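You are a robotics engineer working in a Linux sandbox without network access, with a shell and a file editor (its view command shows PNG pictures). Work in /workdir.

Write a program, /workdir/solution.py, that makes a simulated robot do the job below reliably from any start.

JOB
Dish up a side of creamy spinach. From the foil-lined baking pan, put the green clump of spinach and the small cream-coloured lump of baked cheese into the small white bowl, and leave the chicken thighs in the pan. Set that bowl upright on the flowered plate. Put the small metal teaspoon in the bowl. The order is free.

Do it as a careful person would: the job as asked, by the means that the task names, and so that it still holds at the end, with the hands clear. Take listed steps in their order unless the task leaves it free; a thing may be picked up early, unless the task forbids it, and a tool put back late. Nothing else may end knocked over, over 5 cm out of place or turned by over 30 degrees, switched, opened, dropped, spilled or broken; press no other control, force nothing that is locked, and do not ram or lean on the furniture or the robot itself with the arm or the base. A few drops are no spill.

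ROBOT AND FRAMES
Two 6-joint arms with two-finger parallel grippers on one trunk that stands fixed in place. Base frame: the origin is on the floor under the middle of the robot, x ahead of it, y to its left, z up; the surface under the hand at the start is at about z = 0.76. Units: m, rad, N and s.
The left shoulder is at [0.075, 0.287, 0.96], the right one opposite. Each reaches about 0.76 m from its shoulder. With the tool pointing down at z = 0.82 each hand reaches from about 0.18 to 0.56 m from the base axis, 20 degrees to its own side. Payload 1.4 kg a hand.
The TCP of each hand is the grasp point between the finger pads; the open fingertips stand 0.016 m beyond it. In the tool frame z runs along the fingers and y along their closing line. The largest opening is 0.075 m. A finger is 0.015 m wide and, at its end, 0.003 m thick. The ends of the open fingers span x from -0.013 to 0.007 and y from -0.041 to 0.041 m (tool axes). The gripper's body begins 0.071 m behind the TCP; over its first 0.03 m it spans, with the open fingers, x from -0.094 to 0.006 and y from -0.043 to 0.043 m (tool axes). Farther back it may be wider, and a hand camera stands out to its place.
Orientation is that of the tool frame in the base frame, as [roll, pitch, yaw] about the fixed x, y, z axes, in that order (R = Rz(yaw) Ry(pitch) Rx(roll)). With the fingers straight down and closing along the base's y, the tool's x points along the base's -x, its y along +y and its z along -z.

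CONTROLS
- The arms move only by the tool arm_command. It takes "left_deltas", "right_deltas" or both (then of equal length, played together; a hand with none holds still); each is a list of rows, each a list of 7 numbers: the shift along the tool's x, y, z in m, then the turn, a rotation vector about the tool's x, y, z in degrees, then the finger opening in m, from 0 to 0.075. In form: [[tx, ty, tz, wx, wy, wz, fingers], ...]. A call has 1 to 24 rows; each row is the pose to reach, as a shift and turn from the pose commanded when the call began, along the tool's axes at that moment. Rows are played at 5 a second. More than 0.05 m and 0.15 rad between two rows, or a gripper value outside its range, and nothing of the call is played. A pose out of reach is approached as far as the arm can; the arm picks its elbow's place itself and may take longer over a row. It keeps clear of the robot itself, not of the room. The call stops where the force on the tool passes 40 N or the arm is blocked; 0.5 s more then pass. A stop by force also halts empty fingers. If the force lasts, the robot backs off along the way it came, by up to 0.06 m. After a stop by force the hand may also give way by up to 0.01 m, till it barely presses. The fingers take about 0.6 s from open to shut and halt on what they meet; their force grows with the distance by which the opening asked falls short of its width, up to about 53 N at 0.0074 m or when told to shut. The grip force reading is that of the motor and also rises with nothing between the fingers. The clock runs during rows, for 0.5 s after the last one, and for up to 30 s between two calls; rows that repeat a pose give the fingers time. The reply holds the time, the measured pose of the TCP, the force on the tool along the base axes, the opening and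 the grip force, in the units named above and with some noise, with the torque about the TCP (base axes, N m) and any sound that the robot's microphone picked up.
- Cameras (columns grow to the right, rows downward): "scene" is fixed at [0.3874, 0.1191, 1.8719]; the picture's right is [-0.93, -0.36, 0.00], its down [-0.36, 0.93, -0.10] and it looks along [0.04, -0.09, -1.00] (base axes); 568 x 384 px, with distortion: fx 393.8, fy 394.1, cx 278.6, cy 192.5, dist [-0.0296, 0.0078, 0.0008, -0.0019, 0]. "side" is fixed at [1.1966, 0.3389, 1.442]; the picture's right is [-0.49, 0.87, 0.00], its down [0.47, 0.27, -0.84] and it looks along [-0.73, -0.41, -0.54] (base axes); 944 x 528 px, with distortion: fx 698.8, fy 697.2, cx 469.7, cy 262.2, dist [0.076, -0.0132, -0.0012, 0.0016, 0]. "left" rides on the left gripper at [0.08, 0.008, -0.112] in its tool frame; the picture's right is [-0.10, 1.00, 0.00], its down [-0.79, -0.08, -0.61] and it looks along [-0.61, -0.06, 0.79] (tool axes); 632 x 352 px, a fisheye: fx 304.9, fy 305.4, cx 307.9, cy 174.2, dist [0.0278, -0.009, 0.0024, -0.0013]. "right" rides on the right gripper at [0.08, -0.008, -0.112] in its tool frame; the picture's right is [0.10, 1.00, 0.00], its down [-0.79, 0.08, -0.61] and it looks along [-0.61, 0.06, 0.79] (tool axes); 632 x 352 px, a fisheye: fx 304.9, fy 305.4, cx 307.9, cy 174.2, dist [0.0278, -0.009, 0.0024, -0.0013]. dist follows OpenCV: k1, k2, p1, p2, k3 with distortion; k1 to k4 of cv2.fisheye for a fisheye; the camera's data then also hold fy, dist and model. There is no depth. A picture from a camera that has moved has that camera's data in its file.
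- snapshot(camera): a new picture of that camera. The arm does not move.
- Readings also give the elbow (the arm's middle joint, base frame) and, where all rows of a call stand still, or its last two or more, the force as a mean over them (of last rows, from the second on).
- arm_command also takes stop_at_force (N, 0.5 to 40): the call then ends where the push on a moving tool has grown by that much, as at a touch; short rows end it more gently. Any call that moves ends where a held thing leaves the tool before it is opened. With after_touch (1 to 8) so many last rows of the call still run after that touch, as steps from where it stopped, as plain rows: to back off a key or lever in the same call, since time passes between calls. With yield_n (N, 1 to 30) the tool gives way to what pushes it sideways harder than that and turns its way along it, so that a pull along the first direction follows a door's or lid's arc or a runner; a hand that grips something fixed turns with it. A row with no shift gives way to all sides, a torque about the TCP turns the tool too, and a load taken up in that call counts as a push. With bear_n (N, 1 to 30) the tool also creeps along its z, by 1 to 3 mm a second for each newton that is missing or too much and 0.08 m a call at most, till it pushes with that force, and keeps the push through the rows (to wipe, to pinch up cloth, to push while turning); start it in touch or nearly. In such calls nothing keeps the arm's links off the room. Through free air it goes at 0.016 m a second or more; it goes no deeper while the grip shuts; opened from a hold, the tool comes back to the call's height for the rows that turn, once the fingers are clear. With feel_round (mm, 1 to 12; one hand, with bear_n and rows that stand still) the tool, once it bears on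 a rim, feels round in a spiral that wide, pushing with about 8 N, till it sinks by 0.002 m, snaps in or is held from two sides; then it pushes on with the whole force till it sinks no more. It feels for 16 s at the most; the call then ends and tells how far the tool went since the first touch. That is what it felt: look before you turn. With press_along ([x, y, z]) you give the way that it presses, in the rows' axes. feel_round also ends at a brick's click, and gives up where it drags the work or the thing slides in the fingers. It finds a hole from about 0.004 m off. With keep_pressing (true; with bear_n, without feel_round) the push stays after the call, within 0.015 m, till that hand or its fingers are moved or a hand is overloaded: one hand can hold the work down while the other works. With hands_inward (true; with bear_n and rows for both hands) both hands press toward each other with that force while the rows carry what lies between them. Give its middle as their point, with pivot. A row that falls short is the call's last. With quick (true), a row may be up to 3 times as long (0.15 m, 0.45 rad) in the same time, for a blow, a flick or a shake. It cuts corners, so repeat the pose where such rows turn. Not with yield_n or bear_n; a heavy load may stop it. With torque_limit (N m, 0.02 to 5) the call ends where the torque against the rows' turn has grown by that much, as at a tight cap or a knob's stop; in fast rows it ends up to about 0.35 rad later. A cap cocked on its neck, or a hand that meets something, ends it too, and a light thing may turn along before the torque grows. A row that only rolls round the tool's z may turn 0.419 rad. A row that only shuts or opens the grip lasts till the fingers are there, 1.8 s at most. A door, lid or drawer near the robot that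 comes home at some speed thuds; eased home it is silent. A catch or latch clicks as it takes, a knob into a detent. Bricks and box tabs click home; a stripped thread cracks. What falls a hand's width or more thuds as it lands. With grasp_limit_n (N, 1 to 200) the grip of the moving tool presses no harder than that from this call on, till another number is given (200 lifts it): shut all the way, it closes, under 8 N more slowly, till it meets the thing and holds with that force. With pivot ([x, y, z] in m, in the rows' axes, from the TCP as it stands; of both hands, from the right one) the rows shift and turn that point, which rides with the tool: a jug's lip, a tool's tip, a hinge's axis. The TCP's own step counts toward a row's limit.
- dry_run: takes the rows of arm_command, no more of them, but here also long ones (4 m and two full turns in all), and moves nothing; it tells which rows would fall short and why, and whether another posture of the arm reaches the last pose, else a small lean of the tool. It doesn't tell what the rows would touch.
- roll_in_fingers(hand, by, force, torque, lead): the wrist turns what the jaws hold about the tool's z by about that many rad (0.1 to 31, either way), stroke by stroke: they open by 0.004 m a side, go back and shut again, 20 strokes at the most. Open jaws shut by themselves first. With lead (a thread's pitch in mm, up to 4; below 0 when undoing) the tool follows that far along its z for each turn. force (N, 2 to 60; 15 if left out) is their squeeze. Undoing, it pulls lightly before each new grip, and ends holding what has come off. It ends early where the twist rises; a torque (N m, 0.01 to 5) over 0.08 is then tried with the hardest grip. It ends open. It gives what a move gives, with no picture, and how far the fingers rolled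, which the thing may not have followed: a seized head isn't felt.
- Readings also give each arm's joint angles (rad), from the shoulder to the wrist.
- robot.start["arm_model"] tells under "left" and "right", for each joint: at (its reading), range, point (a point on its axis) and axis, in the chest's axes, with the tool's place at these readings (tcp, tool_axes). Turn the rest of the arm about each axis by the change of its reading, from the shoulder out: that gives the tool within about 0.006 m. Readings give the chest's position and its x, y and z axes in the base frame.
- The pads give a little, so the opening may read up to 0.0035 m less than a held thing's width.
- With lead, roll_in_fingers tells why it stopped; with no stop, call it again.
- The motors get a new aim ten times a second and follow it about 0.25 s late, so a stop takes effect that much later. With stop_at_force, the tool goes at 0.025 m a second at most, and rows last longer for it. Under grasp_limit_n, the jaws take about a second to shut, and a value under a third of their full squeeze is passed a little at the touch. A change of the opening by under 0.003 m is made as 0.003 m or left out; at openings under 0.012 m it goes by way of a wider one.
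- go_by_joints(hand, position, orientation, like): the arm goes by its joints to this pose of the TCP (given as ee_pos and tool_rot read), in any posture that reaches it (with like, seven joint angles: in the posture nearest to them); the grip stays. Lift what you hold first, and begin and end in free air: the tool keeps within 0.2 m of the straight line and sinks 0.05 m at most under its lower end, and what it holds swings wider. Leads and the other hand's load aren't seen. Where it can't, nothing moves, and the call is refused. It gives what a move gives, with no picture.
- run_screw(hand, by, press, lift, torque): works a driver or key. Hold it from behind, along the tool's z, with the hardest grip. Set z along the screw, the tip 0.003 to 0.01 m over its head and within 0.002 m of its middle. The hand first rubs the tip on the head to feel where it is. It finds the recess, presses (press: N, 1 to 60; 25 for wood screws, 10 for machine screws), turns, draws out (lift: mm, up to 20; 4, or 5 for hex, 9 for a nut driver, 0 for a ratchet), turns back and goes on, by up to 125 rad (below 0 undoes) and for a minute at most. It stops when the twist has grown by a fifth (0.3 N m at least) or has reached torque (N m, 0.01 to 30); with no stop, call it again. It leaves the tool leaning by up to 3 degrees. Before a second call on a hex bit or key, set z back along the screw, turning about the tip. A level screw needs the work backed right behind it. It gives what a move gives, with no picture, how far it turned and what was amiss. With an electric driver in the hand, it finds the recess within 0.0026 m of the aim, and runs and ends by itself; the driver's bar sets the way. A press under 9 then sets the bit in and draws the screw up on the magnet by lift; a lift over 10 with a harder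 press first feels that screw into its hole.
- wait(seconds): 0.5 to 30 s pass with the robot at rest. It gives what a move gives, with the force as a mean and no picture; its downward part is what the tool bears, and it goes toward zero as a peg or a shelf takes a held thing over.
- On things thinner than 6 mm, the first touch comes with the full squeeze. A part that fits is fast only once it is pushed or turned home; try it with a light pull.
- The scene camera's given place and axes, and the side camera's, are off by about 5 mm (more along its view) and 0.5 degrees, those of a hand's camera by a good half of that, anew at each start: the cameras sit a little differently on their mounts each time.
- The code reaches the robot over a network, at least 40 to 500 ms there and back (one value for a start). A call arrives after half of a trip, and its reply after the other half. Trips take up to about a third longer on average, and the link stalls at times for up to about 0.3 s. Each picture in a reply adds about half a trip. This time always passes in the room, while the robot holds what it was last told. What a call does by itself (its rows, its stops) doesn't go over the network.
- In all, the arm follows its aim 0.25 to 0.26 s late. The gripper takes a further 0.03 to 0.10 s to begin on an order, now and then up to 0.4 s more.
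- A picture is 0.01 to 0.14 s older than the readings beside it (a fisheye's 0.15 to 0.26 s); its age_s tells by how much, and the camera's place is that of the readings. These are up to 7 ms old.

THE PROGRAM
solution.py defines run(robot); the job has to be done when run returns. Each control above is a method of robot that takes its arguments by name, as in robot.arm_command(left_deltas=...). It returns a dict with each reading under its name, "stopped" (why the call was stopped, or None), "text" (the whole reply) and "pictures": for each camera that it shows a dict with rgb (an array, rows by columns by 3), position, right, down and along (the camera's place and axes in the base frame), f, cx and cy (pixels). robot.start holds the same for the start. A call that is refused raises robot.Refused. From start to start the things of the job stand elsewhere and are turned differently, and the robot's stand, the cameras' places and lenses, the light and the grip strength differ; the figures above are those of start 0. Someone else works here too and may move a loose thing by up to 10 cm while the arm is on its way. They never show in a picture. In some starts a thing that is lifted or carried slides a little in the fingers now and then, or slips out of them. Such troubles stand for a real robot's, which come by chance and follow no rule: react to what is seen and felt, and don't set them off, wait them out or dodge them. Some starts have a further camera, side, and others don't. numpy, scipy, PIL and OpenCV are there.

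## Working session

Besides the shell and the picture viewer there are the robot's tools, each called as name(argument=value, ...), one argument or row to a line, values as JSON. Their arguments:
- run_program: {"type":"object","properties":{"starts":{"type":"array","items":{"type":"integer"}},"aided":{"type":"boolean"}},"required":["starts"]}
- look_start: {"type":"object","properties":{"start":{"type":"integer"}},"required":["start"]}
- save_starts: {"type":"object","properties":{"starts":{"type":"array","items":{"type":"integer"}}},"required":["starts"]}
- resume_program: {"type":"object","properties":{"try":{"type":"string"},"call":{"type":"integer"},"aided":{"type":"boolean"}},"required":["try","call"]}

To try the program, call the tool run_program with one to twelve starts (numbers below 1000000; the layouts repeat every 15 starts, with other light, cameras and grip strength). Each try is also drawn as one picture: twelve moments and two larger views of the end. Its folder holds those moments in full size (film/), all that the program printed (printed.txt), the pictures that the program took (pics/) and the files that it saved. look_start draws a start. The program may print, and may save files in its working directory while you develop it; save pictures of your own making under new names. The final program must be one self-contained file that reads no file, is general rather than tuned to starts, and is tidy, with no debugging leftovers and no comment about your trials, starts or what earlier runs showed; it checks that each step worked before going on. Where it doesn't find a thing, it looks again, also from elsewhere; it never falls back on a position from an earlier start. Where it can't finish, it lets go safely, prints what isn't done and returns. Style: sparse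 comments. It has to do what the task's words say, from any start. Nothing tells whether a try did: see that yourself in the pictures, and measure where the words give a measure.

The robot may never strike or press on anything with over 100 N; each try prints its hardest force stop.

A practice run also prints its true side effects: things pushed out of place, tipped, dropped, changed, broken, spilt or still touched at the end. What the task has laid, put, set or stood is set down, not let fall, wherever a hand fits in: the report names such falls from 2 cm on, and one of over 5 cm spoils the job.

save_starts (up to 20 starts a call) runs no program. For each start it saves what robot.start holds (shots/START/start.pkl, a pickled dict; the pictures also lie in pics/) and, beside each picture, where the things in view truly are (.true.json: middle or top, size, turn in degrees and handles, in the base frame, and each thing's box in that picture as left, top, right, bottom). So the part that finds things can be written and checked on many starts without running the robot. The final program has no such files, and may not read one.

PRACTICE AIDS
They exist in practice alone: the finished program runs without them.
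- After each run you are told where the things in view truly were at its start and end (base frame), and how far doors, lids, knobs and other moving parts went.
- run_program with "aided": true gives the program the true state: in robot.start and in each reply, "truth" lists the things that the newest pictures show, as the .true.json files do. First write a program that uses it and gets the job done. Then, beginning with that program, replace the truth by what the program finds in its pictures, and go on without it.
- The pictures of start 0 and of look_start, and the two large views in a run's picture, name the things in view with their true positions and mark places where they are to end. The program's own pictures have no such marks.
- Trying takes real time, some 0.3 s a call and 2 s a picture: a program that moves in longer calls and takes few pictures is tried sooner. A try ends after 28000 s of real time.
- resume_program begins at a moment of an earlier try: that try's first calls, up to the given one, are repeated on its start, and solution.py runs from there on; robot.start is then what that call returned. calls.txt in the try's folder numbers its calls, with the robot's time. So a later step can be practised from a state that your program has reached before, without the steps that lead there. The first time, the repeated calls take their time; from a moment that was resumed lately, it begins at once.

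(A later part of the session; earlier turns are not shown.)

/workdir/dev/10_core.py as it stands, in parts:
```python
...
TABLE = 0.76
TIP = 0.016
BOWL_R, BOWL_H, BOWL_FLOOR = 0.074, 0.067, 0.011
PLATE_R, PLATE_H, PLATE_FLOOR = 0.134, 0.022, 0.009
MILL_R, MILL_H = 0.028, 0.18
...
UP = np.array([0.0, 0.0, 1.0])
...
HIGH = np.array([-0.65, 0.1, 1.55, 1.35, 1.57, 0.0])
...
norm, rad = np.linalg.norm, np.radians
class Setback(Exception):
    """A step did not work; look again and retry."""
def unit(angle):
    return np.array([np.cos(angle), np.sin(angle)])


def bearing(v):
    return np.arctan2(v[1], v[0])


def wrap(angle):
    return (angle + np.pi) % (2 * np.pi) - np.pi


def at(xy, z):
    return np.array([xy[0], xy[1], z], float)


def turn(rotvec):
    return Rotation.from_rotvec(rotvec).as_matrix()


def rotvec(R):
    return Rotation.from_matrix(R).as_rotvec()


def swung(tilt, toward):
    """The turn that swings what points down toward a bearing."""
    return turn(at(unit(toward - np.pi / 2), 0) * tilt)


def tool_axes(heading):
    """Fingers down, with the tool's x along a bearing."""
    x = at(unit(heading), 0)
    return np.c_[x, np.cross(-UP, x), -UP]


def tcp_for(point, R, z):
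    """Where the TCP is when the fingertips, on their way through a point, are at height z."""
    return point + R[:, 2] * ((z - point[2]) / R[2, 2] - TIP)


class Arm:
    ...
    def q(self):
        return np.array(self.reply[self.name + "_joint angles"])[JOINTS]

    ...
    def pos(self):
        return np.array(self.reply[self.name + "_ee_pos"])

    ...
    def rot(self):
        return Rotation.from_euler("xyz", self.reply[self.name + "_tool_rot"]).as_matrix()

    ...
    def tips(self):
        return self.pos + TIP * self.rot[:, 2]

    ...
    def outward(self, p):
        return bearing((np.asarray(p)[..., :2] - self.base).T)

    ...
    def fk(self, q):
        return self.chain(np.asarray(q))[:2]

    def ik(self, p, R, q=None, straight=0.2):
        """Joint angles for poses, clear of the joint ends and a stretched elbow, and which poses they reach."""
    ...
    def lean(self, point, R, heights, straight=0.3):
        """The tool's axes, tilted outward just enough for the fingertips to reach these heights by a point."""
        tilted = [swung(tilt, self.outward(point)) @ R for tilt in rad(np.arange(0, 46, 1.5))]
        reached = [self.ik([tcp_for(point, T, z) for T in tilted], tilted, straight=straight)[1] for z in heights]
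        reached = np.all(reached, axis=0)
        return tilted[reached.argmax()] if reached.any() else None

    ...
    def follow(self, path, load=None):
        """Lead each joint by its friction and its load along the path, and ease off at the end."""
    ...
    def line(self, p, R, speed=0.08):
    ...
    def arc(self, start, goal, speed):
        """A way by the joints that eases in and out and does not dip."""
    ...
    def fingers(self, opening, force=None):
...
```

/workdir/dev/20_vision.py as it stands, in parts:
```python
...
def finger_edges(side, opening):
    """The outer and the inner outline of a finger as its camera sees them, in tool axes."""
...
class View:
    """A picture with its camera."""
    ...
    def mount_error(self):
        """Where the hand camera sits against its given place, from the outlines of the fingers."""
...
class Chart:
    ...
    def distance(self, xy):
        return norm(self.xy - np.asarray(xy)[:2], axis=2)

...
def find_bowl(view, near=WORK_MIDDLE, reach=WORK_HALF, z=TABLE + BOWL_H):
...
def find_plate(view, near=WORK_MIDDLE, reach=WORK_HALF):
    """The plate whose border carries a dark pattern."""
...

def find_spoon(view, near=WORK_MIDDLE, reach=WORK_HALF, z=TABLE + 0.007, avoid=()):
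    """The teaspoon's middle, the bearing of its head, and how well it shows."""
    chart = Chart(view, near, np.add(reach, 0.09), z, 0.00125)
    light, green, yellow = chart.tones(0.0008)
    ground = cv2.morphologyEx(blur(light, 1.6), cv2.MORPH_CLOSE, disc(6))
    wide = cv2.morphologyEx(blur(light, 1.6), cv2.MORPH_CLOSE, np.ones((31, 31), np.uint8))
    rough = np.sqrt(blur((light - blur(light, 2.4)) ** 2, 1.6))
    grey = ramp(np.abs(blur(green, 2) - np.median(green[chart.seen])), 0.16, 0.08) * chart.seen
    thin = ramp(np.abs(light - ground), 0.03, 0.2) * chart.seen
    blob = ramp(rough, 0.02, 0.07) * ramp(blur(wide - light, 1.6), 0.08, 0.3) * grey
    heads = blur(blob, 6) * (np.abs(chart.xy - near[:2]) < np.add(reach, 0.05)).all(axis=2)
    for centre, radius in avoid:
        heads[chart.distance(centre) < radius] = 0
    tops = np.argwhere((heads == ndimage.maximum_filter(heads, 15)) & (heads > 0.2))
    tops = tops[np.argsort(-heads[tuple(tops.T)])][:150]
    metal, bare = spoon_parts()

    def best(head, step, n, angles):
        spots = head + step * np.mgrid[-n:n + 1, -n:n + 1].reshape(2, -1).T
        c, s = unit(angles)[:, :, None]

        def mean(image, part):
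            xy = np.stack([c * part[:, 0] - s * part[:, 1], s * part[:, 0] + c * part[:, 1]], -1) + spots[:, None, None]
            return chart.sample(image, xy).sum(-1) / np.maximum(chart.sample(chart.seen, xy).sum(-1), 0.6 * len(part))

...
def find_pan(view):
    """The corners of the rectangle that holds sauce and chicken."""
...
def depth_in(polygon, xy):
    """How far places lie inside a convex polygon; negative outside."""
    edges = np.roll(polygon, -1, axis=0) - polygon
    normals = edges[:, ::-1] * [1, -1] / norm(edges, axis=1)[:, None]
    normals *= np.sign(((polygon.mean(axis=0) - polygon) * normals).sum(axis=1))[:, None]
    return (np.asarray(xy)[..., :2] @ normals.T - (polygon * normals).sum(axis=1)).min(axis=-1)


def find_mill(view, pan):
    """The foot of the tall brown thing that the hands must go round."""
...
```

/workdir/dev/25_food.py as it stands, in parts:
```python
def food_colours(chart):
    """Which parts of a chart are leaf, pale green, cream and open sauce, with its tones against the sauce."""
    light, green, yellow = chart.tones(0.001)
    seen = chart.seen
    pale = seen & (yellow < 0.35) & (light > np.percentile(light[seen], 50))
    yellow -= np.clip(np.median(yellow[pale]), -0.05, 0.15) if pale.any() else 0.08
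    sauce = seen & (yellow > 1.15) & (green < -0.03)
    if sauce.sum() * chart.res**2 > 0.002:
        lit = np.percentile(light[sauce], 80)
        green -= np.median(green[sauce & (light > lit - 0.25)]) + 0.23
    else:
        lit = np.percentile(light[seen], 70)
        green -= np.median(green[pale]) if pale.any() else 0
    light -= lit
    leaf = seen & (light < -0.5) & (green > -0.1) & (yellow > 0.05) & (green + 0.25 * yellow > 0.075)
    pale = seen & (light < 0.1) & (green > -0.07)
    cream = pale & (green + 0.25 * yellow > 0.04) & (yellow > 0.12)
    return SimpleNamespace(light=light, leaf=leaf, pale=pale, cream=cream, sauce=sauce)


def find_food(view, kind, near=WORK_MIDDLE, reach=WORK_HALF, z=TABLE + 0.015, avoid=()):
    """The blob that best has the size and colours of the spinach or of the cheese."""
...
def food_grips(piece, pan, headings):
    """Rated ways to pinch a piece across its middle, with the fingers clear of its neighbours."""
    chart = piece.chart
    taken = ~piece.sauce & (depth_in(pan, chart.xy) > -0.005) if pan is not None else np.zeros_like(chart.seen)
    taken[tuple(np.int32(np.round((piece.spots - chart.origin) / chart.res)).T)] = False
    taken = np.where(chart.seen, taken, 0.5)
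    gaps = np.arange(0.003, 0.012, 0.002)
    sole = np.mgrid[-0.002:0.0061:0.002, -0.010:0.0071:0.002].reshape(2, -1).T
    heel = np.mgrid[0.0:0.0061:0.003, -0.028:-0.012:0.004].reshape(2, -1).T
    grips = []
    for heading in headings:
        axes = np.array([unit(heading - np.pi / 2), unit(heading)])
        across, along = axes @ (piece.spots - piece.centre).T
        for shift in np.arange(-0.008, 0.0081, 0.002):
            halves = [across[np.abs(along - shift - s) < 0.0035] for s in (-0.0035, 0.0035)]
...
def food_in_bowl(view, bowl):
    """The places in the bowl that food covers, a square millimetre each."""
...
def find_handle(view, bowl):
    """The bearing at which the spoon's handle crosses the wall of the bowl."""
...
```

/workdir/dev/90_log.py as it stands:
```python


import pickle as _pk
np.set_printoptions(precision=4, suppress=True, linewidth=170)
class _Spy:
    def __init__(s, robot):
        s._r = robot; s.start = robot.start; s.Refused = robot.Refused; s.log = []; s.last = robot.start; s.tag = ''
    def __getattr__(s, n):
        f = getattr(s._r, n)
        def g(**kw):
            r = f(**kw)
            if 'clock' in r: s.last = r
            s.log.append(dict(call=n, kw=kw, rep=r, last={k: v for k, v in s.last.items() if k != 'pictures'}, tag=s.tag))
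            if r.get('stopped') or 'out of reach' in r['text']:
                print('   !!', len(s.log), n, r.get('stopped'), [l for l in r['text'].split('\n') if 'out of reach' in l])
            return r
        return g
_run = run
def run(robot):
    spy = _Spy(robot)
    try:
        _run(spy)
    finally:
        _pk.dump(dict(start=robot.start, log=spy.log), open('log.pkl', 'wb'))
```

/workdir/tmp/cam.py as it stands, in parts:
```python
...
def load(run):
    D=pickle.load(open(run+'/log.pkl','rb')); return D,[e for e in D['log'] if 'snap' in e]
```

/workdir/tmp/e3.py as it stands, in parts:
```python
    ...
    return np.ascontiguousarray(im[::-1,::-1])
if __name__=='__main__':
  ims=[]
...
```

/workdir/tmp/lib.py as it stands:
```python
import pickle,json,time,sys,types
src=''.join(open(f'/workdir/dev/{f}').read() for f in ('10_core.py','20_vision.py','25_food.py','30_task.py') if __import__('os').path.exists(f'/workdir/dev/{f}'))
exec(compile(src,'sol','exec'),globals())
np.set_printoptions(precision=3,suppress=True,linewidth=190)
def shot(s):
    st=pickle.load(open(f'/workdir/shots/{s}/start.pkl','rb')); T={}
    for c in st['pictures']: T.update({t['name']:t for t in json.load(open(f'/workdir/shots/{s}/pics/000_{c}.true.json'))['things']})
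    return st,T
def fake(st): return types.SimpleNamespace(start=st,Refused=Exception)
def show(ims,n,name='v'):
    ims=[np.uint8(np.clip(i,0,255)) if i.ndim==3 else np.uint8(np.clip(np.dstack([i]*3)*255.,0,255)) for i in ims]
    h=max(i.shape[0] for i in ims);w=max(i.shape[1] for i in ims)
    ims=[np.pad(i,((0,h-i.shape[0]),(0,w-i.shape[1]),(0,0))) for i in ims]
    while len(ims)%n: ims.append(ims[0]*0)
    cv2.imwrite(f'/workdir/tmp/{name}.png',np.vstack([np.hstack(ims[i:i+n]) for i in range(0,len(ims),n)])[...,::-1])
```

View /workdir/tmp/v.png

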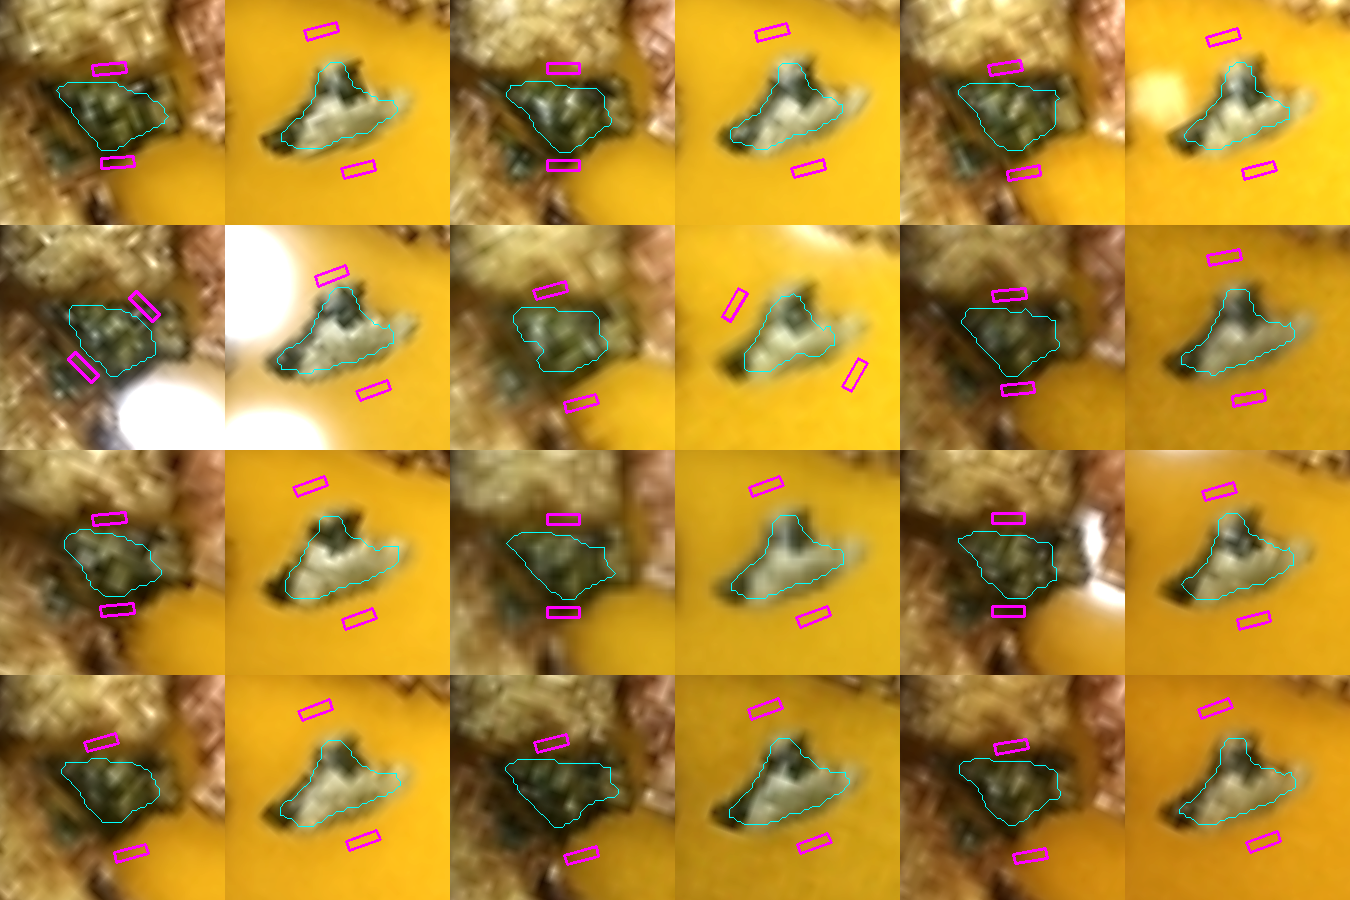

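```bash
cd /workdir; python3 - <<'E'
s=open('dev/25_food.py').read()
s=s.replace("cream=cream, sauce=sauce)","cream=cream, sauce=sauce | (light > 0.05))")
s=s.replace("gaps = np.arange(0.003, 0.012, 0.002)","gaps = np.arange(0.004, 0.013, 0.002)")
s=s.replace("""    taken[tuple(np.int32(np.round((piece.spots - chart.origin) / chart.res)).T)] = False
    taken = np.where(chart.seen, taken, 0.5)
""","""    taken = np.where(chart.seen, taken, 0.5)
""")
open('dev/25_food.py','w').write(s)
E
cat > dev/30_task.py <<'E'


def hand_balls(opening):
    """The hand as balls in tool axes: x, y, z and radius."""
    edges = [edge for side in (-1, 1) for edge in finger_edges(side, opening)]
    balls = [[*point, 0] for point in np.vstack(edges)]
    balls += [[x, y, z, 0] for x in (-0.094, -0.06, -0.027, 0.006) for y in (-0.046, 0, 0.046) for z in (-0.071, -0.1)]
    balls += [[-0.043, 0, -0.125, 0.037], [-0.043, 0, -0.185, 0.055], [-0.043, 0, -0.24, 0.06]]
    return np.array(balls + [[0.085, 0, -0.118, 0.026], [0.04, 0, -0.13, 0.018]])


def clearance(p, R, opening, posts):
    """The least gap between the hand at each pose and upright cylinders (middle, radius, top)."""
    balls = hand_balls(opening)
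    spots = np.reshape(p, (-1, 1, 3)) + balls[:, :3] @ np.reshape(R, (-1, 3, 3)).transpose(0, 2, 1)
    gap = np.full(len(spots), 1.0)
    for middle, radius, top in posts:
        out, over = norm(spots[..., :2] - middle[:2], axis=2) - radius, spots[..., 2] - top
        apart = np.where((out > 0) & (over > 0), np.hypot(out, over), np.maximum(out, over))
        gap = np.minimum(gap, (apart - balls[:, 3]).min(axis=1))
    return gap


def sighted(first, second, z):
    """The height of a thing that two views put at different places on the plane at z."""
    rays = [(at(xy, z) - view.pos) / (z - view.pos[2]) for view, xy in (first, second)]
    parting = (rays[0] - rays[1])[:2]
    return z + (second[1] - first[1]) @ parting / (parting @ parting)


class Job:
    def __init__(self, robot):
        self.robot = robot
        self.arms = self.left, self.right = Arm(robot, "left"), Arm(robot, "right")
        self.cameras = [name for name in ("scene", "side") if name in robot.start["pictures"]]
        self.pan = self.mill = self.bowl = self.plate = None
        self.floor = TABLE + 0.003
        self.served = np.empty((0, 2))
        for arm in self.arms:
            shift, score = View(robot.start["pictures"][arm.name], arm).mount_error()
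            if score > 0.5:
                arm.mount = shift

    def view(self, camera):
        if isinstance(camera, str):
            return View(self.robot.snapshot(camera=camera)["pictures"][camera])
        return View(self.robot.snapshot(camera=camera.name)["pictures"][camera.name], camera)

    def posts(self):
        known = [(self.mill, MILL_R, TABLE + MILL_H), (self.bowl, BOWL_R + 0.002, TABLE + BOWL_H)]
        return [post for post in known if post[0] is not None]

    def swing(self, arm, goal, speed=0.2):
        """Go to a posture by the first of some ways that keeps clear of the tall things."""
        start = arm.q
        if np.abs(goal - start).max() < 0.03:
            return
        ways = [[], [np.r_[goal[:4], start[4:]]], [np.r_[start[:4], goal[4:]]]]
        ways += [[np.r_[q[0], HIGH[1:5], q[5]] for q in ends] for ends in ([start], [goal], [start, goal])]
        opening = max(arm.width, arm.grip)
        wanted = min(0.035, clearance(*arm.fk([start, goal]), opening, self.posts()).min() - 0.004)
        best, widest = None, -np.inf
        for way in ways:
            stops = [start, *way, goal]
            path = np.vstack([arm.arc(a, b, speed) for a, b in zip(stops, stops[1:])])
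            gap = clearance(*arm.fk(path), opening, self.posts()).min()
            if gap > widest:
                best, widest = path, gap
            if gap >= wanted:
                break
        arm.follow(best)

    def travel(self, arm, point, R, z, speed=0.2):
        """Bring the fingertips to height z over a point, leaning the tool as far as its reach asks."""
        R = arm.lean(at(point, z), R, [z], straight=0.2)
        if R is None:
            raise Setback("a place is out of reach")
        self.swing(arm, arm.ik(tcp_for(at(point, z), R, z), R)[0][0], speed)

    def rise(self, arm, z, speed=0.08):
        if arm.tips[2] < z:
            R = arm.lean(at(arm.tips, z), arm.rot, [z], straight=0.2)
            R = arm.rot if R is None else R
            arm.line(tcp_for(at(arm.tips, z), R, z), R, speed)

    def park(self, arm):
        self.rise(arm, TABLE + 0.12)
        self.swing(arm, HIGH, 0.25)

    def settle(self, arm, point, R, heights):
        """Lower the fingertips through a point in stages until they rest on something."""
        for z in heights:
            arm.line(tcp_for(point, R, z), R, 0.04)
            if arm.tips[2] > z + 0.006:
                break
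        return arm.tips[2]

    def views(self, thorough):
        """Pictures to search: from above, with the arms out of the way, from the side, and from the hands."""
        yield self.view("scene")
        idle = [arm for arm in self.arms if not arm.holds]
        for arm in idle:
            self.park(arm)
        for camera in self.cameras:
            yield self.view(camera)
        for arm in idle if thorough else []:
            for inward in (-0.1, 0.35, 0.8):
                self.swing(arm, np.r_[inward, 0.3, 1.35, 1.0, 1.57, 0.0])
                yield self.view(arm)
            self.park(arm)

    def find(self, name, finder, thorough=True):
        for view in self.views(thorough):
            found = finder(view)
            if found is not None:
                return found
        raise Setback(f"the {name} is not to be seen")

    def survey(self):
        for arm in self.arms:
            self.park(arm)
        view = self.view("scene")
        self.pan = find_pan(view)
        self.mill = find_mill(view, self.pan)
        self.bowl, self.plate = find_bowl(view), find_plate(view)

    def see_bowl(self, arm, R_for, speed=0.15):
        """Hover over the bowl and place it by the hand's camera; R_for gives the tool's axes for a place."""
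        z = TABLE + BOWL_H + 0.045
        for attempt in range(5):
            if self.bowl is None:
                self.bowl = self.find("bowl", find_bowl)
            R = R_for(self.bowl)
            self.travel(arm, self.bowl[:2] + 0.012 * R[:2, 0], R, z, speed)
            view = self.view(arm)
            found = find_bowl(view, self.bowl, 0.13, self.bowl[2])
            if found is not None and abs(found[2] - TABLE - BOWL_H) < 0.035 and norm((found - self.bowl)[:2]) < 0.03:
                self.bowl = found
                return view
            self.bowl = found
            if found is None and attempt:
                self.rise(arm, z + 0.03)
                self.travel(arm, arm.base + 0.3 * unit(-0.35 * arm.side), R, z + 0.1, speed)
        raise Setback("the hand's camera does not find the bowl")

    def food_grip(self, arm, piece, headings, ground):
        """The best pinch that the arm reaches."""
        def effort(grip):
            roll = abs(wrap(grip.heading - arm.outward(grip.point) - np.pi))
            return grip.cost + 100 * (roll > rad(112))

        for grip in sorted(food_grips(piece, self.pan, headings), key=effort)[:6]:
            grip.R = arm.lean(grip.point, tool_axes(grip.heading), [ground - 0.01, ground + 0.09])
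            if grip.R is not None:
                return grip
        raise Setback("no way to pinch the food")

    def see_food(self, arm, kind, near, z):
        view = self.view(arm)
        avoid = [] if self.bowl is None else [(self.bowl, BOWL_R - 0.01)]
        piece = find_food(view, kind, near, 0.04, z, avoid)
        if piece is None:
            raise Setback(f"the {kind} is not where it was seen")
        return piece

    def pick_food(self, arm, kind, piece, nudge):
        """Pinch a piece lightly and lift it; returns how high over its ground the fingertips hold it."""
        ground = self.floor
        grip = self.food_grip(arm, piece, rad(np.arange(0, 360, 5.0)), ground)
        arm.grip = 0.075
        looks = []
        for ahead in (0.075, 0.01):
            self.travel(arm, tcp_for(grip.point, grip.R, TABLE + 0.1)[:2] + ahead * unit(grip.heading), grip.R, TABLE + 0.1)
            piece = self.see_food(arm, kind, piece.centre, ground + 0.012)
            looks.append((piece.chart.view, piece.centre))
        height = sighted(*looks, ground + 0.012) - 0.012
        note("height", kind, height)
        if abs(height - ground) > 0.016:
            ground = np.clip(height, TABLE, TABLE + 0.045)
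            piece = self.see_food(arm, kind, piece.centre, ground + 0.012)
        grip = self.food_grip(arm, piece, rad(np.arange(0, 360, 5.0)), ground)
        if abs(wrap(grip.heading - bearing(arm.rot[:, 0]))) > 0.4:
            self.travel(arm, grip.point, grip.R, TABLE + 0.1)
        for _ in range(3):
            arm.grip = grip.opening
            arm.line(tcp_for(grip.point, grip.R, ground + 0.048), grip.R)
            piece = self.see_food(arm, kind, piece.centre, ground + 0.012)
            last, grip = grip, self.food_grip(arm, piece, grip.heading + rad([-4, 0, 4]), ground)
            if norm(grip.point - last.point) < 0.006:
                break
        note("grip", kind, grip.point, np.degrees(grip.heading), grip.opening, piece=piece.centre)
        point = grip.point + nudge * grip.R[:, 1]
        arm.fingers(grip.opening)
        arm.line(tcp_for(point, grip.R, ground + 0.04), grip.R, 0.04)
        rest = self.settle(arm, point, grip.R, ground + np.array([0.018, 0.004, -0.009]))
        note("rest", rest)
        self.view(arm)
        if rest > ground + 0.019:
            raise Setback(f"the fingers did not get down beside the {kind}")
        arm.fingers(0, force=3)
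        note("width", arm.width)
        if not arm.holds:
            raise Setback(f"the fingers shut beside the {kind}")
        if kind == "cheese" and abs(rest - TABLE) < 0.014:
            self.floor = rest
        arm.line(tcp_for(point, grip.R, ground + 0.05), grip.R, 0.05)
        self.rise(arm, TABLE + BOWL_H + 0.04)
        if not arm.holds:
            raise Setback(f"the {kind} slipped out")
        return max(rest - min(ground, self.floor), 0) if ground == self.floor else 0.0

    def put_food(self, arm, kind, hang):
        def axes(bowl):
            return tool_axes(arm.outward(bowl) + arm.side * rad(100))

        self.see_bowl(arm, axes)
        floor = self.bowl[2] - BOWL_H + BOWL_FLOOR
        across = unit(arm.outward(self.bowl))
        aside = -0.012 if not len(self.served) else -0.014 * np.sign(self.served.mean(axis=0) @ across)
        point = at(self.bowl[:2] + aside * across + 0.004 * axes(self.bowl)[:2, 0], floor + 0.01)
        R = arm.lean(point, axes(self.bowl), [floor, self.bowl[2] + 0.03])
        if R is None:
            raise Setback("the bowl is out of reach")
        arm.line(tcp_for(point, R, self.bowl[2] + 0.03), R)
        rest = self.settle(arm, point, R, floor + np.array([0.02, min(hang, 0.008) + 0.002]))
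        note("put", self.bowl, rest, arm.width)
        arm.fingers(arm.width + 0.014)
        arm.line(tcp_for(point, R, self.bowl[2] + 0.02), R, 0.06)
        self.rise(arm, self.bowl[2] + 0.045)

    def bowl_gained(self, arm):
        """Whether the bowl holds more food than at the last look."""
        arm.grip = 0.06
        view = self.see_bowl(arm, lambda bowl: tool_axes(arm.outward(bowl) + arm.side * rad(100)))
        spots = food_in_bowl(view, self.bowl) - self.bowl[:2]
        note("in bowl", len(spots))
        if len(spots) < len(self.served) + 200:
            return False
        self.served = spots
        return True

    def serve(self, kind, attempt):
        arm = self.left
        if not arm.holds:
            def finder(view):
                bowl = find_bowl(view)
                self.bowl = self.bowl if bowl is None else bowl
                return find_food(view, kind, avoid=[] if self.bowl is None else [(self.bowl, BOWL_R)])

            try:
                piece = self.find(kind, finder, thorough=attempt > 1)
            except Setback:
                if self.bowl_gained(arm):
                    return
                raise
            self.hang = self.pick_food(arm, kind, piece, [0, 0.003, -0.003][attempt % 3])
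        self.put_food(arm, kind, self.hang)
        if not self.bowl_gained(arm):
            raise Setback(f"the {kind} does not show in the bowl")

    def spoon_grip(self, arm, middle, head, signs=(1, -1)):
        """The pinch on the handle that leans least and still keeps the hand clear."""
        grips = []
        for sign in signs:
            level = tool_axes(head if sign > 0 else head + np.pi)
            for pitch in np.arange(-24, 31, 6):
                for roll in np.arange(-24, 25, 4):
                    R = level @ turn(rad([roll, 0, 0])) @ turn(rad([0, -pitch, 0]))
                    for back in (0.003, 0.018):
                        cost = ((pitch - 6) / 20) ** 2 + (roll / 14) ** 2 + 25 * back
                        grips.append((cost, at(middle - back * unit(head), TABLE + 0.006), R, sign, back))
        costs, points, R = (np.array([grip[i] for grip in grips]) for i in range(3))
        low = points - (TIP - 0.006) * R[:, :, 2]
        look = low + 0.085 * UP + 0.02 * R[:, :, 0]
        gap = np.minimum(clearance(low, R, 0.032, self.posts()), clearance(look, R, 0.045, self.posts()))
        costs += (np.maximum(0.03 - gap, 0) / 0.012) ** 2
        costs[~(arm.ik(low - 0.01 * UP, R)[1] & arm.ik(look + 0.02 * UP, R)[1])] = np.inf
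        best = costs.argmin()
        if np.isinf(costs[best]):
            raise Setback("the teaspoon is out of reach")
        return SimpleNamespace(point=points[best], R=R[best], sign=grips[best][3], back=grips[best][4], head=head,
                               look=look[best], gap=gap[best])

    def pick_spoon(self, arm):
        def finder(view):
            self.update(view)
            avoid = [(middle, radius) for middle, radius in ((self.bowl, BOWL_R), (self.mill, MILL_R)) if middle is not None]
            return find_spoon(view, avoid=avoid, pan=self.pan)

        middle, head, _ = self.find("teaspoon", finder)
        grip = self.spoon_grip(arm, middle, head)
        arm.grip = 0.045
        self.swing(arm, arm.ik(grip.look, grip.R)[0][0])
        for z in (TABLE + 0.045, None):
            found = find_spoon(self.view(arm), middle, 0.03)
            note("spoon", found)
            if found is None or abs(wrap(found[1] - head)) > 0.35 or norm(found[0] - middle) > 0.03:
                raise Setback("the teaspoon is not where it was seen")
            if z is not None and self.mill is not None:
                self.mill = self.mill + np.clip(found[0] - middle, -0.012, 0.012)
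            middle, head, _ = found
            if z is not None:
                grip = self.spoon_grip(arm, middle, head, [grip.sign])
                arm.line(tcp_for(at(grip.point, z), grip.R, z), grip.R)
        grip.R = turn(UP * wrap(head - grip.head)) @ grip.R
        grip.point, grip.head = at(middle - grip.back * unit(head), grip.point[2]), head
        note("spoon grip", grip.point, np.degrees(grip.head), grip.sign, grip.gap, grip.R[:, 2])
        arm.grip = 0.032
        arm.line(tcp_for(at(grip.point, TABLE + 0.03), grip.R, TABLE + 0.03), grip.R, 0.05)
        rest = self.settle(arm, grip.point, grip.R, TABLE + np.array([0.008, -0.004, -0.012]))
        arm.fingers(0, force=25)
        note("spoon width", rest, arm.width)
        if not 0.002 < arm.width < 0.013:
            arm.fingers(0.032)
            raise Setback("the fingers missed the teaspoon's handle")
        grip.R = arm.rot
        arm.line(tcp_for(at(grip.point, TABLE + 0.1), grip.R, TABLE + 0.1), grip.R)
        return grip

    def put_spoon(self, arm, grip):
        """Lay the head on the bottom and the handle on the rim, away from where the bowl will be held."""
        def poses(bowl, head):
            level = turn(UP * (head - grip.head)) @ grip.R
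            return level, swung(rad(22), head + np.pi) @ level, bowl[:2] - (0.03 + grip.back) * unit(head)

        def choose(bowl):
            heads = arm.outward(bowl) + rad(np.arange(-180, 180, 10.0))
            off = np.abs(wrap(heads - arm.outward(bowl)))
            costs = np.abs(wrap(heads - grip.head)) + 8 * np.maximum(rad(95) - off, 0)
            for head in heads[np.argsort(costs)]:
                level, R, xy = poses(bowl, head)
                p = [tcp_for(at(xy, z), R, z) for z in (bowl[2] - 0.03, bowl[2] + 0.06)] + [at(bowl, bowl[2] + 0.06)]
                if arm.ik(p, [R, R, level], straight=0.3)[1].all() and clearance(p[0], R, 0.025, self.posts()[:-1])[0] > 0.025:
                    return head
            raise Setback("no way to lay the teaspoon into the bowl")

        self.see_bowl(arm, lambda bowl: poses(bowl, choose(bowl))[0])
        head = choose(self.bowl)
        level, R, xy = poses(self.bowl, head)
        if norm(rotvec(level @ arm.rot.T)) > 0.6:
            self.travel(arm, xy, level, self.bowl[2] + 0.05)
        rim = self.bowl[2]
        arm.line(tcp_for(at(xy, rim + 0.045), R, rim + 0.045), R)
        for z in rim + np.array([0.0, -0.012, -0.022]):
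            arm.line(tcp_for(at(xy, z), R, z), R, 0.04)
            if arm.tips[2] > z + 0.006:
                break
        note("spoon put", self.bowl, np.degrees(head), arm.tips[2] - rim)
        arm.fingers(0.024)
        self.rise(arm, rim + 0.06, 0.06)

    def update(self, view):
        if view.arm is None:
            for name, found in (("bowl", find_bowl(view)), ("mill", find_mill(view, self.pan))):
                if found is not None:
                    setattr(self, name, found)

    def spoon_in_bowl(self, arm):
        """The bearing of the handle, where the teaspoon shows in the bowl."""
        arm.grip = 0.06
        view = self.see_bowl(arm, lambda bowl: tool_axes(arm.outward(bowl) + rad(100)))
        found = find_handle(view, self.bowl)
        note("handle", found)
        return found

    def add_spoon(self, attempt):
        arm = self.right
        self.park(self.left)
        if not arm.holds:
            if attempt and self.spoon_in_bowl(arm) is not None:
                return
            self.spoon = self.pick_spoon(arm)
        self.put_spoon(arm, self.spoon)
        if self.spoon_in_bowl(arm) is None:
            raise Setback("the teaspoon does not show in the bowl")

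    def rim_pose(self, bowl, heading, tilt):
        """The TCP and the tool's axes for a grip on the wall, with the fingers leaning along it."""
        inward = heading - np.pi / 2
        return at(bowl[:2] - 0.066 * unit(inward), bowl[2] - 0.017), swung(tilt, inward) @ tool_axes(heading)

    def plate_plan(self, arm, tilts):
        """The place, heading and tilt at which the bowl can be set nearest to the middle of the plate."""
        out = arm.outward(self.plate)
        plans = [((tilt - tilts[0]) / 0.08 + (short / 0.014) ** 2 + (swivel / 0.4) ** 2,
                  at(self.plate - short * unit(out), self.bowl[2] + PLATE_FLOOR), out + np.pi / 2 + swivel, tilt)
                 for tilt in tilts for short in np.arange(0, 0.046, 0.005) for swivel in rad(np.arange(-50, 21, 10))]
        plans.sort(key=lambda plan: plan[0])
        p, R = map(np.array, zip(*(self.rim_pose(*plan[1:]) for plan in plans)))
        reached = arm.ik(p, R, straight=0.4)[1] & arm.ik(p + 0.03 * UP, R, straight=0.4)[1]
        if not reached.any():
            raise Setback("the plate is out of reach")
        return plans[reached.argmax()][1:]

    def pick_bowl(self, arm, tilt, handle):
        out = arm.outward(self.bowl)
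        headings = out + np.pi / 2 + rad(np.arange(-60, 121, 10.0))
        p, R = map(np.array, zip(*(self.rim_pose(self.bowl, heading, tilt) for heading in headings)))
        costs = np.abs(headings - out - np.pi / 2)
        costs += (np.maximum(0.04 - clearance(p, R, 0.04, self.posts()[:-1]), 0) / 0.012) ** 2
        if handle is not None:
            costs += 6 * np.maximum(rad(70) - np.abs(wrap(headings + np.pi / 2 - handle[0])), 0)
        costs[~np.all([arm.ik(p + step, R)[1] for step in (0, 0.04 * UP, -0.065 * R[:, :, 2])], axis=0)] = np.inf
        if np.isinf(costs.min()):
            raise Setback("the bowl is out of reach")
        heading = headings[costs.argmin()]
        p, R = self.rim_pose(self.bowl, heading, tilt)
        arm.grip = 0.036
        self.swing(arm, arm.ik(p - 0.065 * R[:, 2], R)[0][0], 0.12)
        found = find_bowl(self.view(arm), self.bowl, 0.03, self.bowl[2])
        note("bowl again", self.bowl, found, np.degrees(tilt))
        if found is None or norm(found - self.bowl) > 0.02:
            raise Setback("the bowl is not where it was seen")
        self.bowl = found
        p, R = self.rim_pose(self.bowl, heading, tilt)
        arm.line(p - 0.05 * R[:, 2], R)
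        arm.line(p, R, 0.04)
        arm.fingers(0, force=40)
        note("bowl width", arm.width, arm.pos - p)
        if not 0.003 < arm.width < 0.022:
            arm.fingers(0.036)
            raise Setback("the fingers missed the wall of the bowl")
        arm.load_at = R.T @ (self.bowl - 0.035 * UP - p)
        arm.follow([arm.ik(p, R, arm.q)[0][0]] * 2, load=3.3)
        arm.line(p + 0.03 * UP, R, 0.04)
        self.weigh(arm, p + 0.03 * UP, R)

    def weigh(self, arm, p, R):
        """Correct the load that the joints are led by, from how far they hang under their aim."""
        aim = arm.ik(p, R, arm.q)[0][0]
        sag = arm.sag(aim)
        note("weigh", arm.load, arm.pos - p, (aim - arm.q) @ sag / (sag @ sag))
        arm.follow([aim] * 2, load=np.clip(arm.load + (aim - arm.q) @ sag / (sag @ sag), 0, 8))
        note("weighed", arm.load, arm.pos - p)

    def plate_bowl(self, attempt):
        arm = self.right
        self.park(self.left)
        self.plate = self.find("flowered plate", find_plate)
        tilts = rad(np.arange(22, 45, 2.0))
        if not arm.holds:
            handle = self.spoon_in_bowl(arm)
            self.tilt = self.plate_plan(arm, tilts)[2]
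            self.pick_bowl(arm, self.tilt, handle)
        for _ in range(3):
            place, heading, tilt = self.plate_plan(arm, tilts[tilts > self.tilt - 0.01])
            p, R = self.rim_pose(place, heading, tilt)
            arm.line(p + 0.025 * UP, R, 0.07)
            seen = find_plate(self.view("scene"), self.plate, 0.14)
            note("plate", self.plate, seen, arm.pos - p, np.degrees(tilt))
            if seen is None or norm(seen - self.plate) < 0.012:
                break
            self.plate = seen
        self.view(arm)
        arm.line(p, R, 0.03)
        note("down", arm.pos - p)
        arm.follow([arm.ik(p, R, arm.q)[0][0]] * 4, load=0)
        note("unloaded", arm.pos - p)
        self.view("scene")
        arm.fingers(arm.width + 0.006)
        arm.fingers(0.034)
        arm.line(p - 0.06 * R[:, 2], R, 0.05)
        self.bowl = place
        self.park(arm)
        view = self.view("scene")
        self.bowl, self.plate = find_bowl(view), find_plate(view)
        note("end", self.bowl, self.plate)
        if self.bowl is None or self.plate is None or norm(self.bowl[:2] - self.plate) > 0.05:
            raise Setback("the bowl does not show on the plate")

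    def recover(self):
        for arm in self.arms:
            if not arm.holds:
                arm.load = 0.0
                if arm.tips[2] < TABLE + 0.1:
                    arm.fingers(max(arm.grip, arm.width + 0.006, 0.02))
                    arm.line(arm.pos - 0.04 * arm.rot[:, 2], arm.rot, 0.05)
                    self.rise(arm, TABLE + 0.11)


def run(robot):
    job = Job(robot)
    job.survey()
    steps = [("the cheese is not in the bowl", lambda attempt: job.serve("cheese", attempt)),
             ("the spinach is not in the bowl", lambda attempt: job.serve("spinach", attempt)),
             ("the teaspoon is not in the bowl", job.add_spoon),
             ("the bowl is not on the plate", job.plate_bowl)]
    for failure, step in steps:
        for attempt in range(5):
            try:
                step(attempt)
                break
            except (Setback, robot.Refused) as trouble:
                print("Setback:", trouble)
                job.recover()
        else:
            print("Not done:", failure)
E
python3 - <<'E'
s=open('/workdir/dev/20_vision.py').read()
s=s.replace("z=TABLE + 0.007, avoid=()):","z=TABLE + 0.007, avoid=(), pan=None):")
s=s.replace("""        heads[chart.distance(centre) < radius] = 0
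""","""        heads[chart.distance(centre) < radius] = 0
    if pan is not None:
        heads[depth_in(pan, chart.xy) > -0.02] = 0
""")
open('/workdir/dev/20_vision.py','w').write(s)
open('/workdir/dev/90_log.py','w').write('''

import pickle as _pk
np.set_printoptions(precision=4, suppress=True, linewidth=170)
_notes = []
_spy = None
def note(*a, **k):
    _notes.append((len(_spy.log), a, k))
class _Spy:
    def __init__(s, robot):
        s._r = robot; s.start = robot.start; s.Refused = robot.Refused; s.log = []; s.last = robot.start
    def __getattr__(s, n):
        f = getattr(s._r, n)
        def g(**kw):
            r = f(**kw)
            if 'clock' in r: s.last = r
            s.log.append(dict(call=n, kw=kw, rep=r, last={k: v for k, v in s.last.items() if k != 'pictures'}))
            return r
        return g
_print = print
def print(*a):
    _notes.append((len(_spy.log), ('PRINT',) + tuple(str(x) for x in a), {})); _print(f'[{len(_spy.log)}]', *a)
_run = run
def run(robot):
    global _spy
    _spy = _Spy(robot)
    try:
        _run(_spy)
    finally:
        _pk.dump(dict(start=robot.start, log=_spy.log, notes=_notes), open('log.pkl', 'wb'))
''')
E
cat > build.sh <<'E'
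cd /workdir; cat dev/10_core.py dev/20_vision.py dev/25_food.py dev/30_task.py dev/90_log.py > solution.py; python3 -m py_compile solution.py
E
sh build.sh
cat > tmp/notes.py <<'E'
import sys,pickle,glob,numpy as np
np.set_printoptions(precision=3,suppress=True,linewidth=190)
def f(x):
    if isinstance(x,(float,np.floating)): return f'{x:.4g}'
    if isinstance(x,tuple): return '('+' '.join(map(f,x))+')'
    return str(x)
for r in sorted(glob.glob('/workdir/runs/'+sys.argv[1]+'*')):
    L=pickle.load(open(r+'/log.pkl','rb')); print('==',r.split('/')[-1],len(L['log']),'calls',L['log'][-1]['last']['clock'])
    for i,a,k in L['notes']:
        if len(sys.argv)>2 and not any(str(a[0]).startswith(w) for w in sys.argv[2:]): continue
        print(' ',i,*map(f,a),*[f'{n}={f(v)}' for n,v in k.items()])
E
```

```text
(no output)
```

run_program(
  starts=[0],
  aided=true,
)

```text
start 0: the program crashed; ended at 226 s after 116 calls; force stops 0; side effects: none; picture: runs/006_start0/film.png
truly, at the start (base frame, m): lump of baked cheese with spinach middle [0.491, 0.197, 0.769]; small bowl middle [0.39, -0.05, 0.794], turned 90.0 degrees; spinach clump middle [0.556, 0.259, 0.772]; flowered plate middle [0.683, -0.128, 0.771], turned 10.0 degrees; teaspoon middle [0.41, -0.205, 0.767], turned 129.0 degrees; salt shaker middle [0.32, -0.35, 0.804], turned 90.0 degrees; pepper mill middle [0.41, -0.345, 0.85], turned 90.0 degrees; baked chicken thigh middle [0.5, 0.295, 0.776]; baked chicken thigh middle [0.582, 0.171, 0.776]; foil-lined baking pan middle [0.598, 0.201, 0.788], turned -10.0 degrees
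truly, at the end (base frame, m): lump of baked cheese with spinach middle [0.383, -0.038, 0.774]; small bowl middle [0.39, -0.05, 0.794], turned 90.0 degrees; spinach clump middle [0.406, -0.056, 0.778]; flowered plate middle [0.683, -0.128, 0.771], turned 10.0 degrees; teaspoon middle [0.359, -0.21, 0.767], turned 132.0 degrees; lid middle [0.36, 0.51, 0.821], turned 94.0 degrees; tumbler middle [0.54, -0.37, 0.806], turned 90.0 degrees; tumbler middle [0.655, -0.36, 0.806], turned 90.0 degrees; pepper mill middle [0.41, -0.345, 0.85], turned 90.0 degrees; food box middle [0.36, 0.51, 0.791], turned 94.0 degrees; salt shaker middle [0.32, -0.35, 0.804], turned 90.0 degrees; baked chicken thigh middle [0.582, 0.171, 0.776]; baked chicken thigh middle [0.7, 0.146, 0.776]; baked chicken thigh middle [0.5, 0.295, 0.776]; foil-lined baking pan middle [0.598, 0.201, 0.788], turned -10.0 degrees; dinner plate middle [0.43, -0.55, 0.779], turned 90.0 degrees
[61] Setback: the hand's camera does not find the bowl
[71] Setback: the hand's camera does not find the bowl
[97] Setback: the teaspoon is not where it was seen
[115] Setback: the teaspoon is not where it was seen
Traceback (most recent call last):
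  File "solution.py", line 1122, in run
    step(attempt)
    ~~~~^^^^^^^^^
  File "solution.py", line 1003, in add_spoon
    self.spoon = self.pick_spoon(arm)
                 ~~~~~~~~~~~~~~~^^^^^
  File "solution.py", line 929, in pick_spoon
    raise Setback("the teaspoon is not where it was seen")
<run_path>.Setback: the teaspoon is not where it was seen

During handling of the above exception, another exception occurred:

Traceback (most recent call last):
  File "solution.py", line 1156, in run
    _run(_spy)
    ~~~~^^^^^^
  File "solution.py", line 1126, in run
    job.recover()
    ~~~~~~~~~~~^^
  File "solution.py", line 1108, in recover
    arm.line(arm.pos - 0.04 * arm.rot[:, 2], arm.rot, 0.05)
    ~~~~~~~~^^^^^^^^^^^^^^^^^^^^^^^^^^^^^^^^^^^^^^^^^^^^^^^
  File "solution.py", line 201, in line
    raise Setback("the way is out of reach")
<run_path>.Setback: the way is out of reach
```

```bash
cd /workdir; python3 tmp/notes.py 006; cat > tmp/pics.py <<'E'
import sys; sys.path.insert(0,'/workdir/tmp')
from lib import *
import glob
def load(r): return pickle.load(open(glob.glob(f'/workdir/runs/{r}')[0]+'/log.pkl','rb'))
def getview(L,i):
    e=L['log'][i-1]; cam=e['kw']['camera']; p=e['rep']['pictures'][cam]
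    if cam in('scene','side'): return View(p)
    a=Arm(fake(L['start']),cam); a.mount=View(L['start']['pictures'][cam],a).mount_error()[0]; a.reply=e['last']
    return View(p,a)
def truth(L,i,name):
    for e in L['log'][:i][::-1]:
        for t in e['rep'].get('truth',[]):
            if t['name'].startswith(name): return t
    for t in L['start'].get('truth',[]):
        if t['name'].startswith(name): return t
if __name__=='__main__':
    L=load(sys.argv[1]); lo,hi=int(sys.argv[2]),int(sys.argv[3]); ims=[]
    for i,e in enumerate(L['log'],1):
        if e['call']=='snapshot' and lo<=i<=hi and (len(sys.argv)<5 or e['kw']['camera'] in sys.argv[4:]):
            im=list(e['rep']['pictures'].values())[0]['rgb']; im=cv2.resize(im,(474,int(474*im.shape[0]/im.shape[1])),interpolation=cv2.INTER_AREA)[:270].copy()
            cv2.putText(im,str(i),(5,20),0,0.7,(255,0,0),2); ims.append(im)
    show(ims[:15],3)
E
python3 tmp/pics.py '006*' 55 116 left right
```

```text
== 006_start0 116 calls 225.9
  11 height cheese 0.7565
  13 grip cheese [0.49  0.201 0.775] 115 0.04948 piece=[0.487 0.202]
  18 rest 0.7637
  22 width 0.015
  29 put [ 0.39  -0.048  0.834] 0.7798 0.015
  34 in bowl 1033
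  39 height spinach 0.7579
  41 grip spinach [0.55  0.263 0.776] 94 0.04055 piece=[0.553 0.266]
  45 rest 0.7741
  48 width 0.0207
  61 PRINT Setback: the hand's camera does not find the bowl
  71 PRINT Setback: the hand's camera does not find the bowl
  82 put [ 0.392 -0.046  0.834] 0.787 0.017
  87 in bowl 2270
  95 spoon ([ 0.414 -0.212] 2.269 0.9153)
  97 spoon None
  97 PRINT Setback: the teaspoon is not where it was seen
  111 handle None
  115 spoon None
  115 PRINT Setback: the teaspoon is not where it was seen
```

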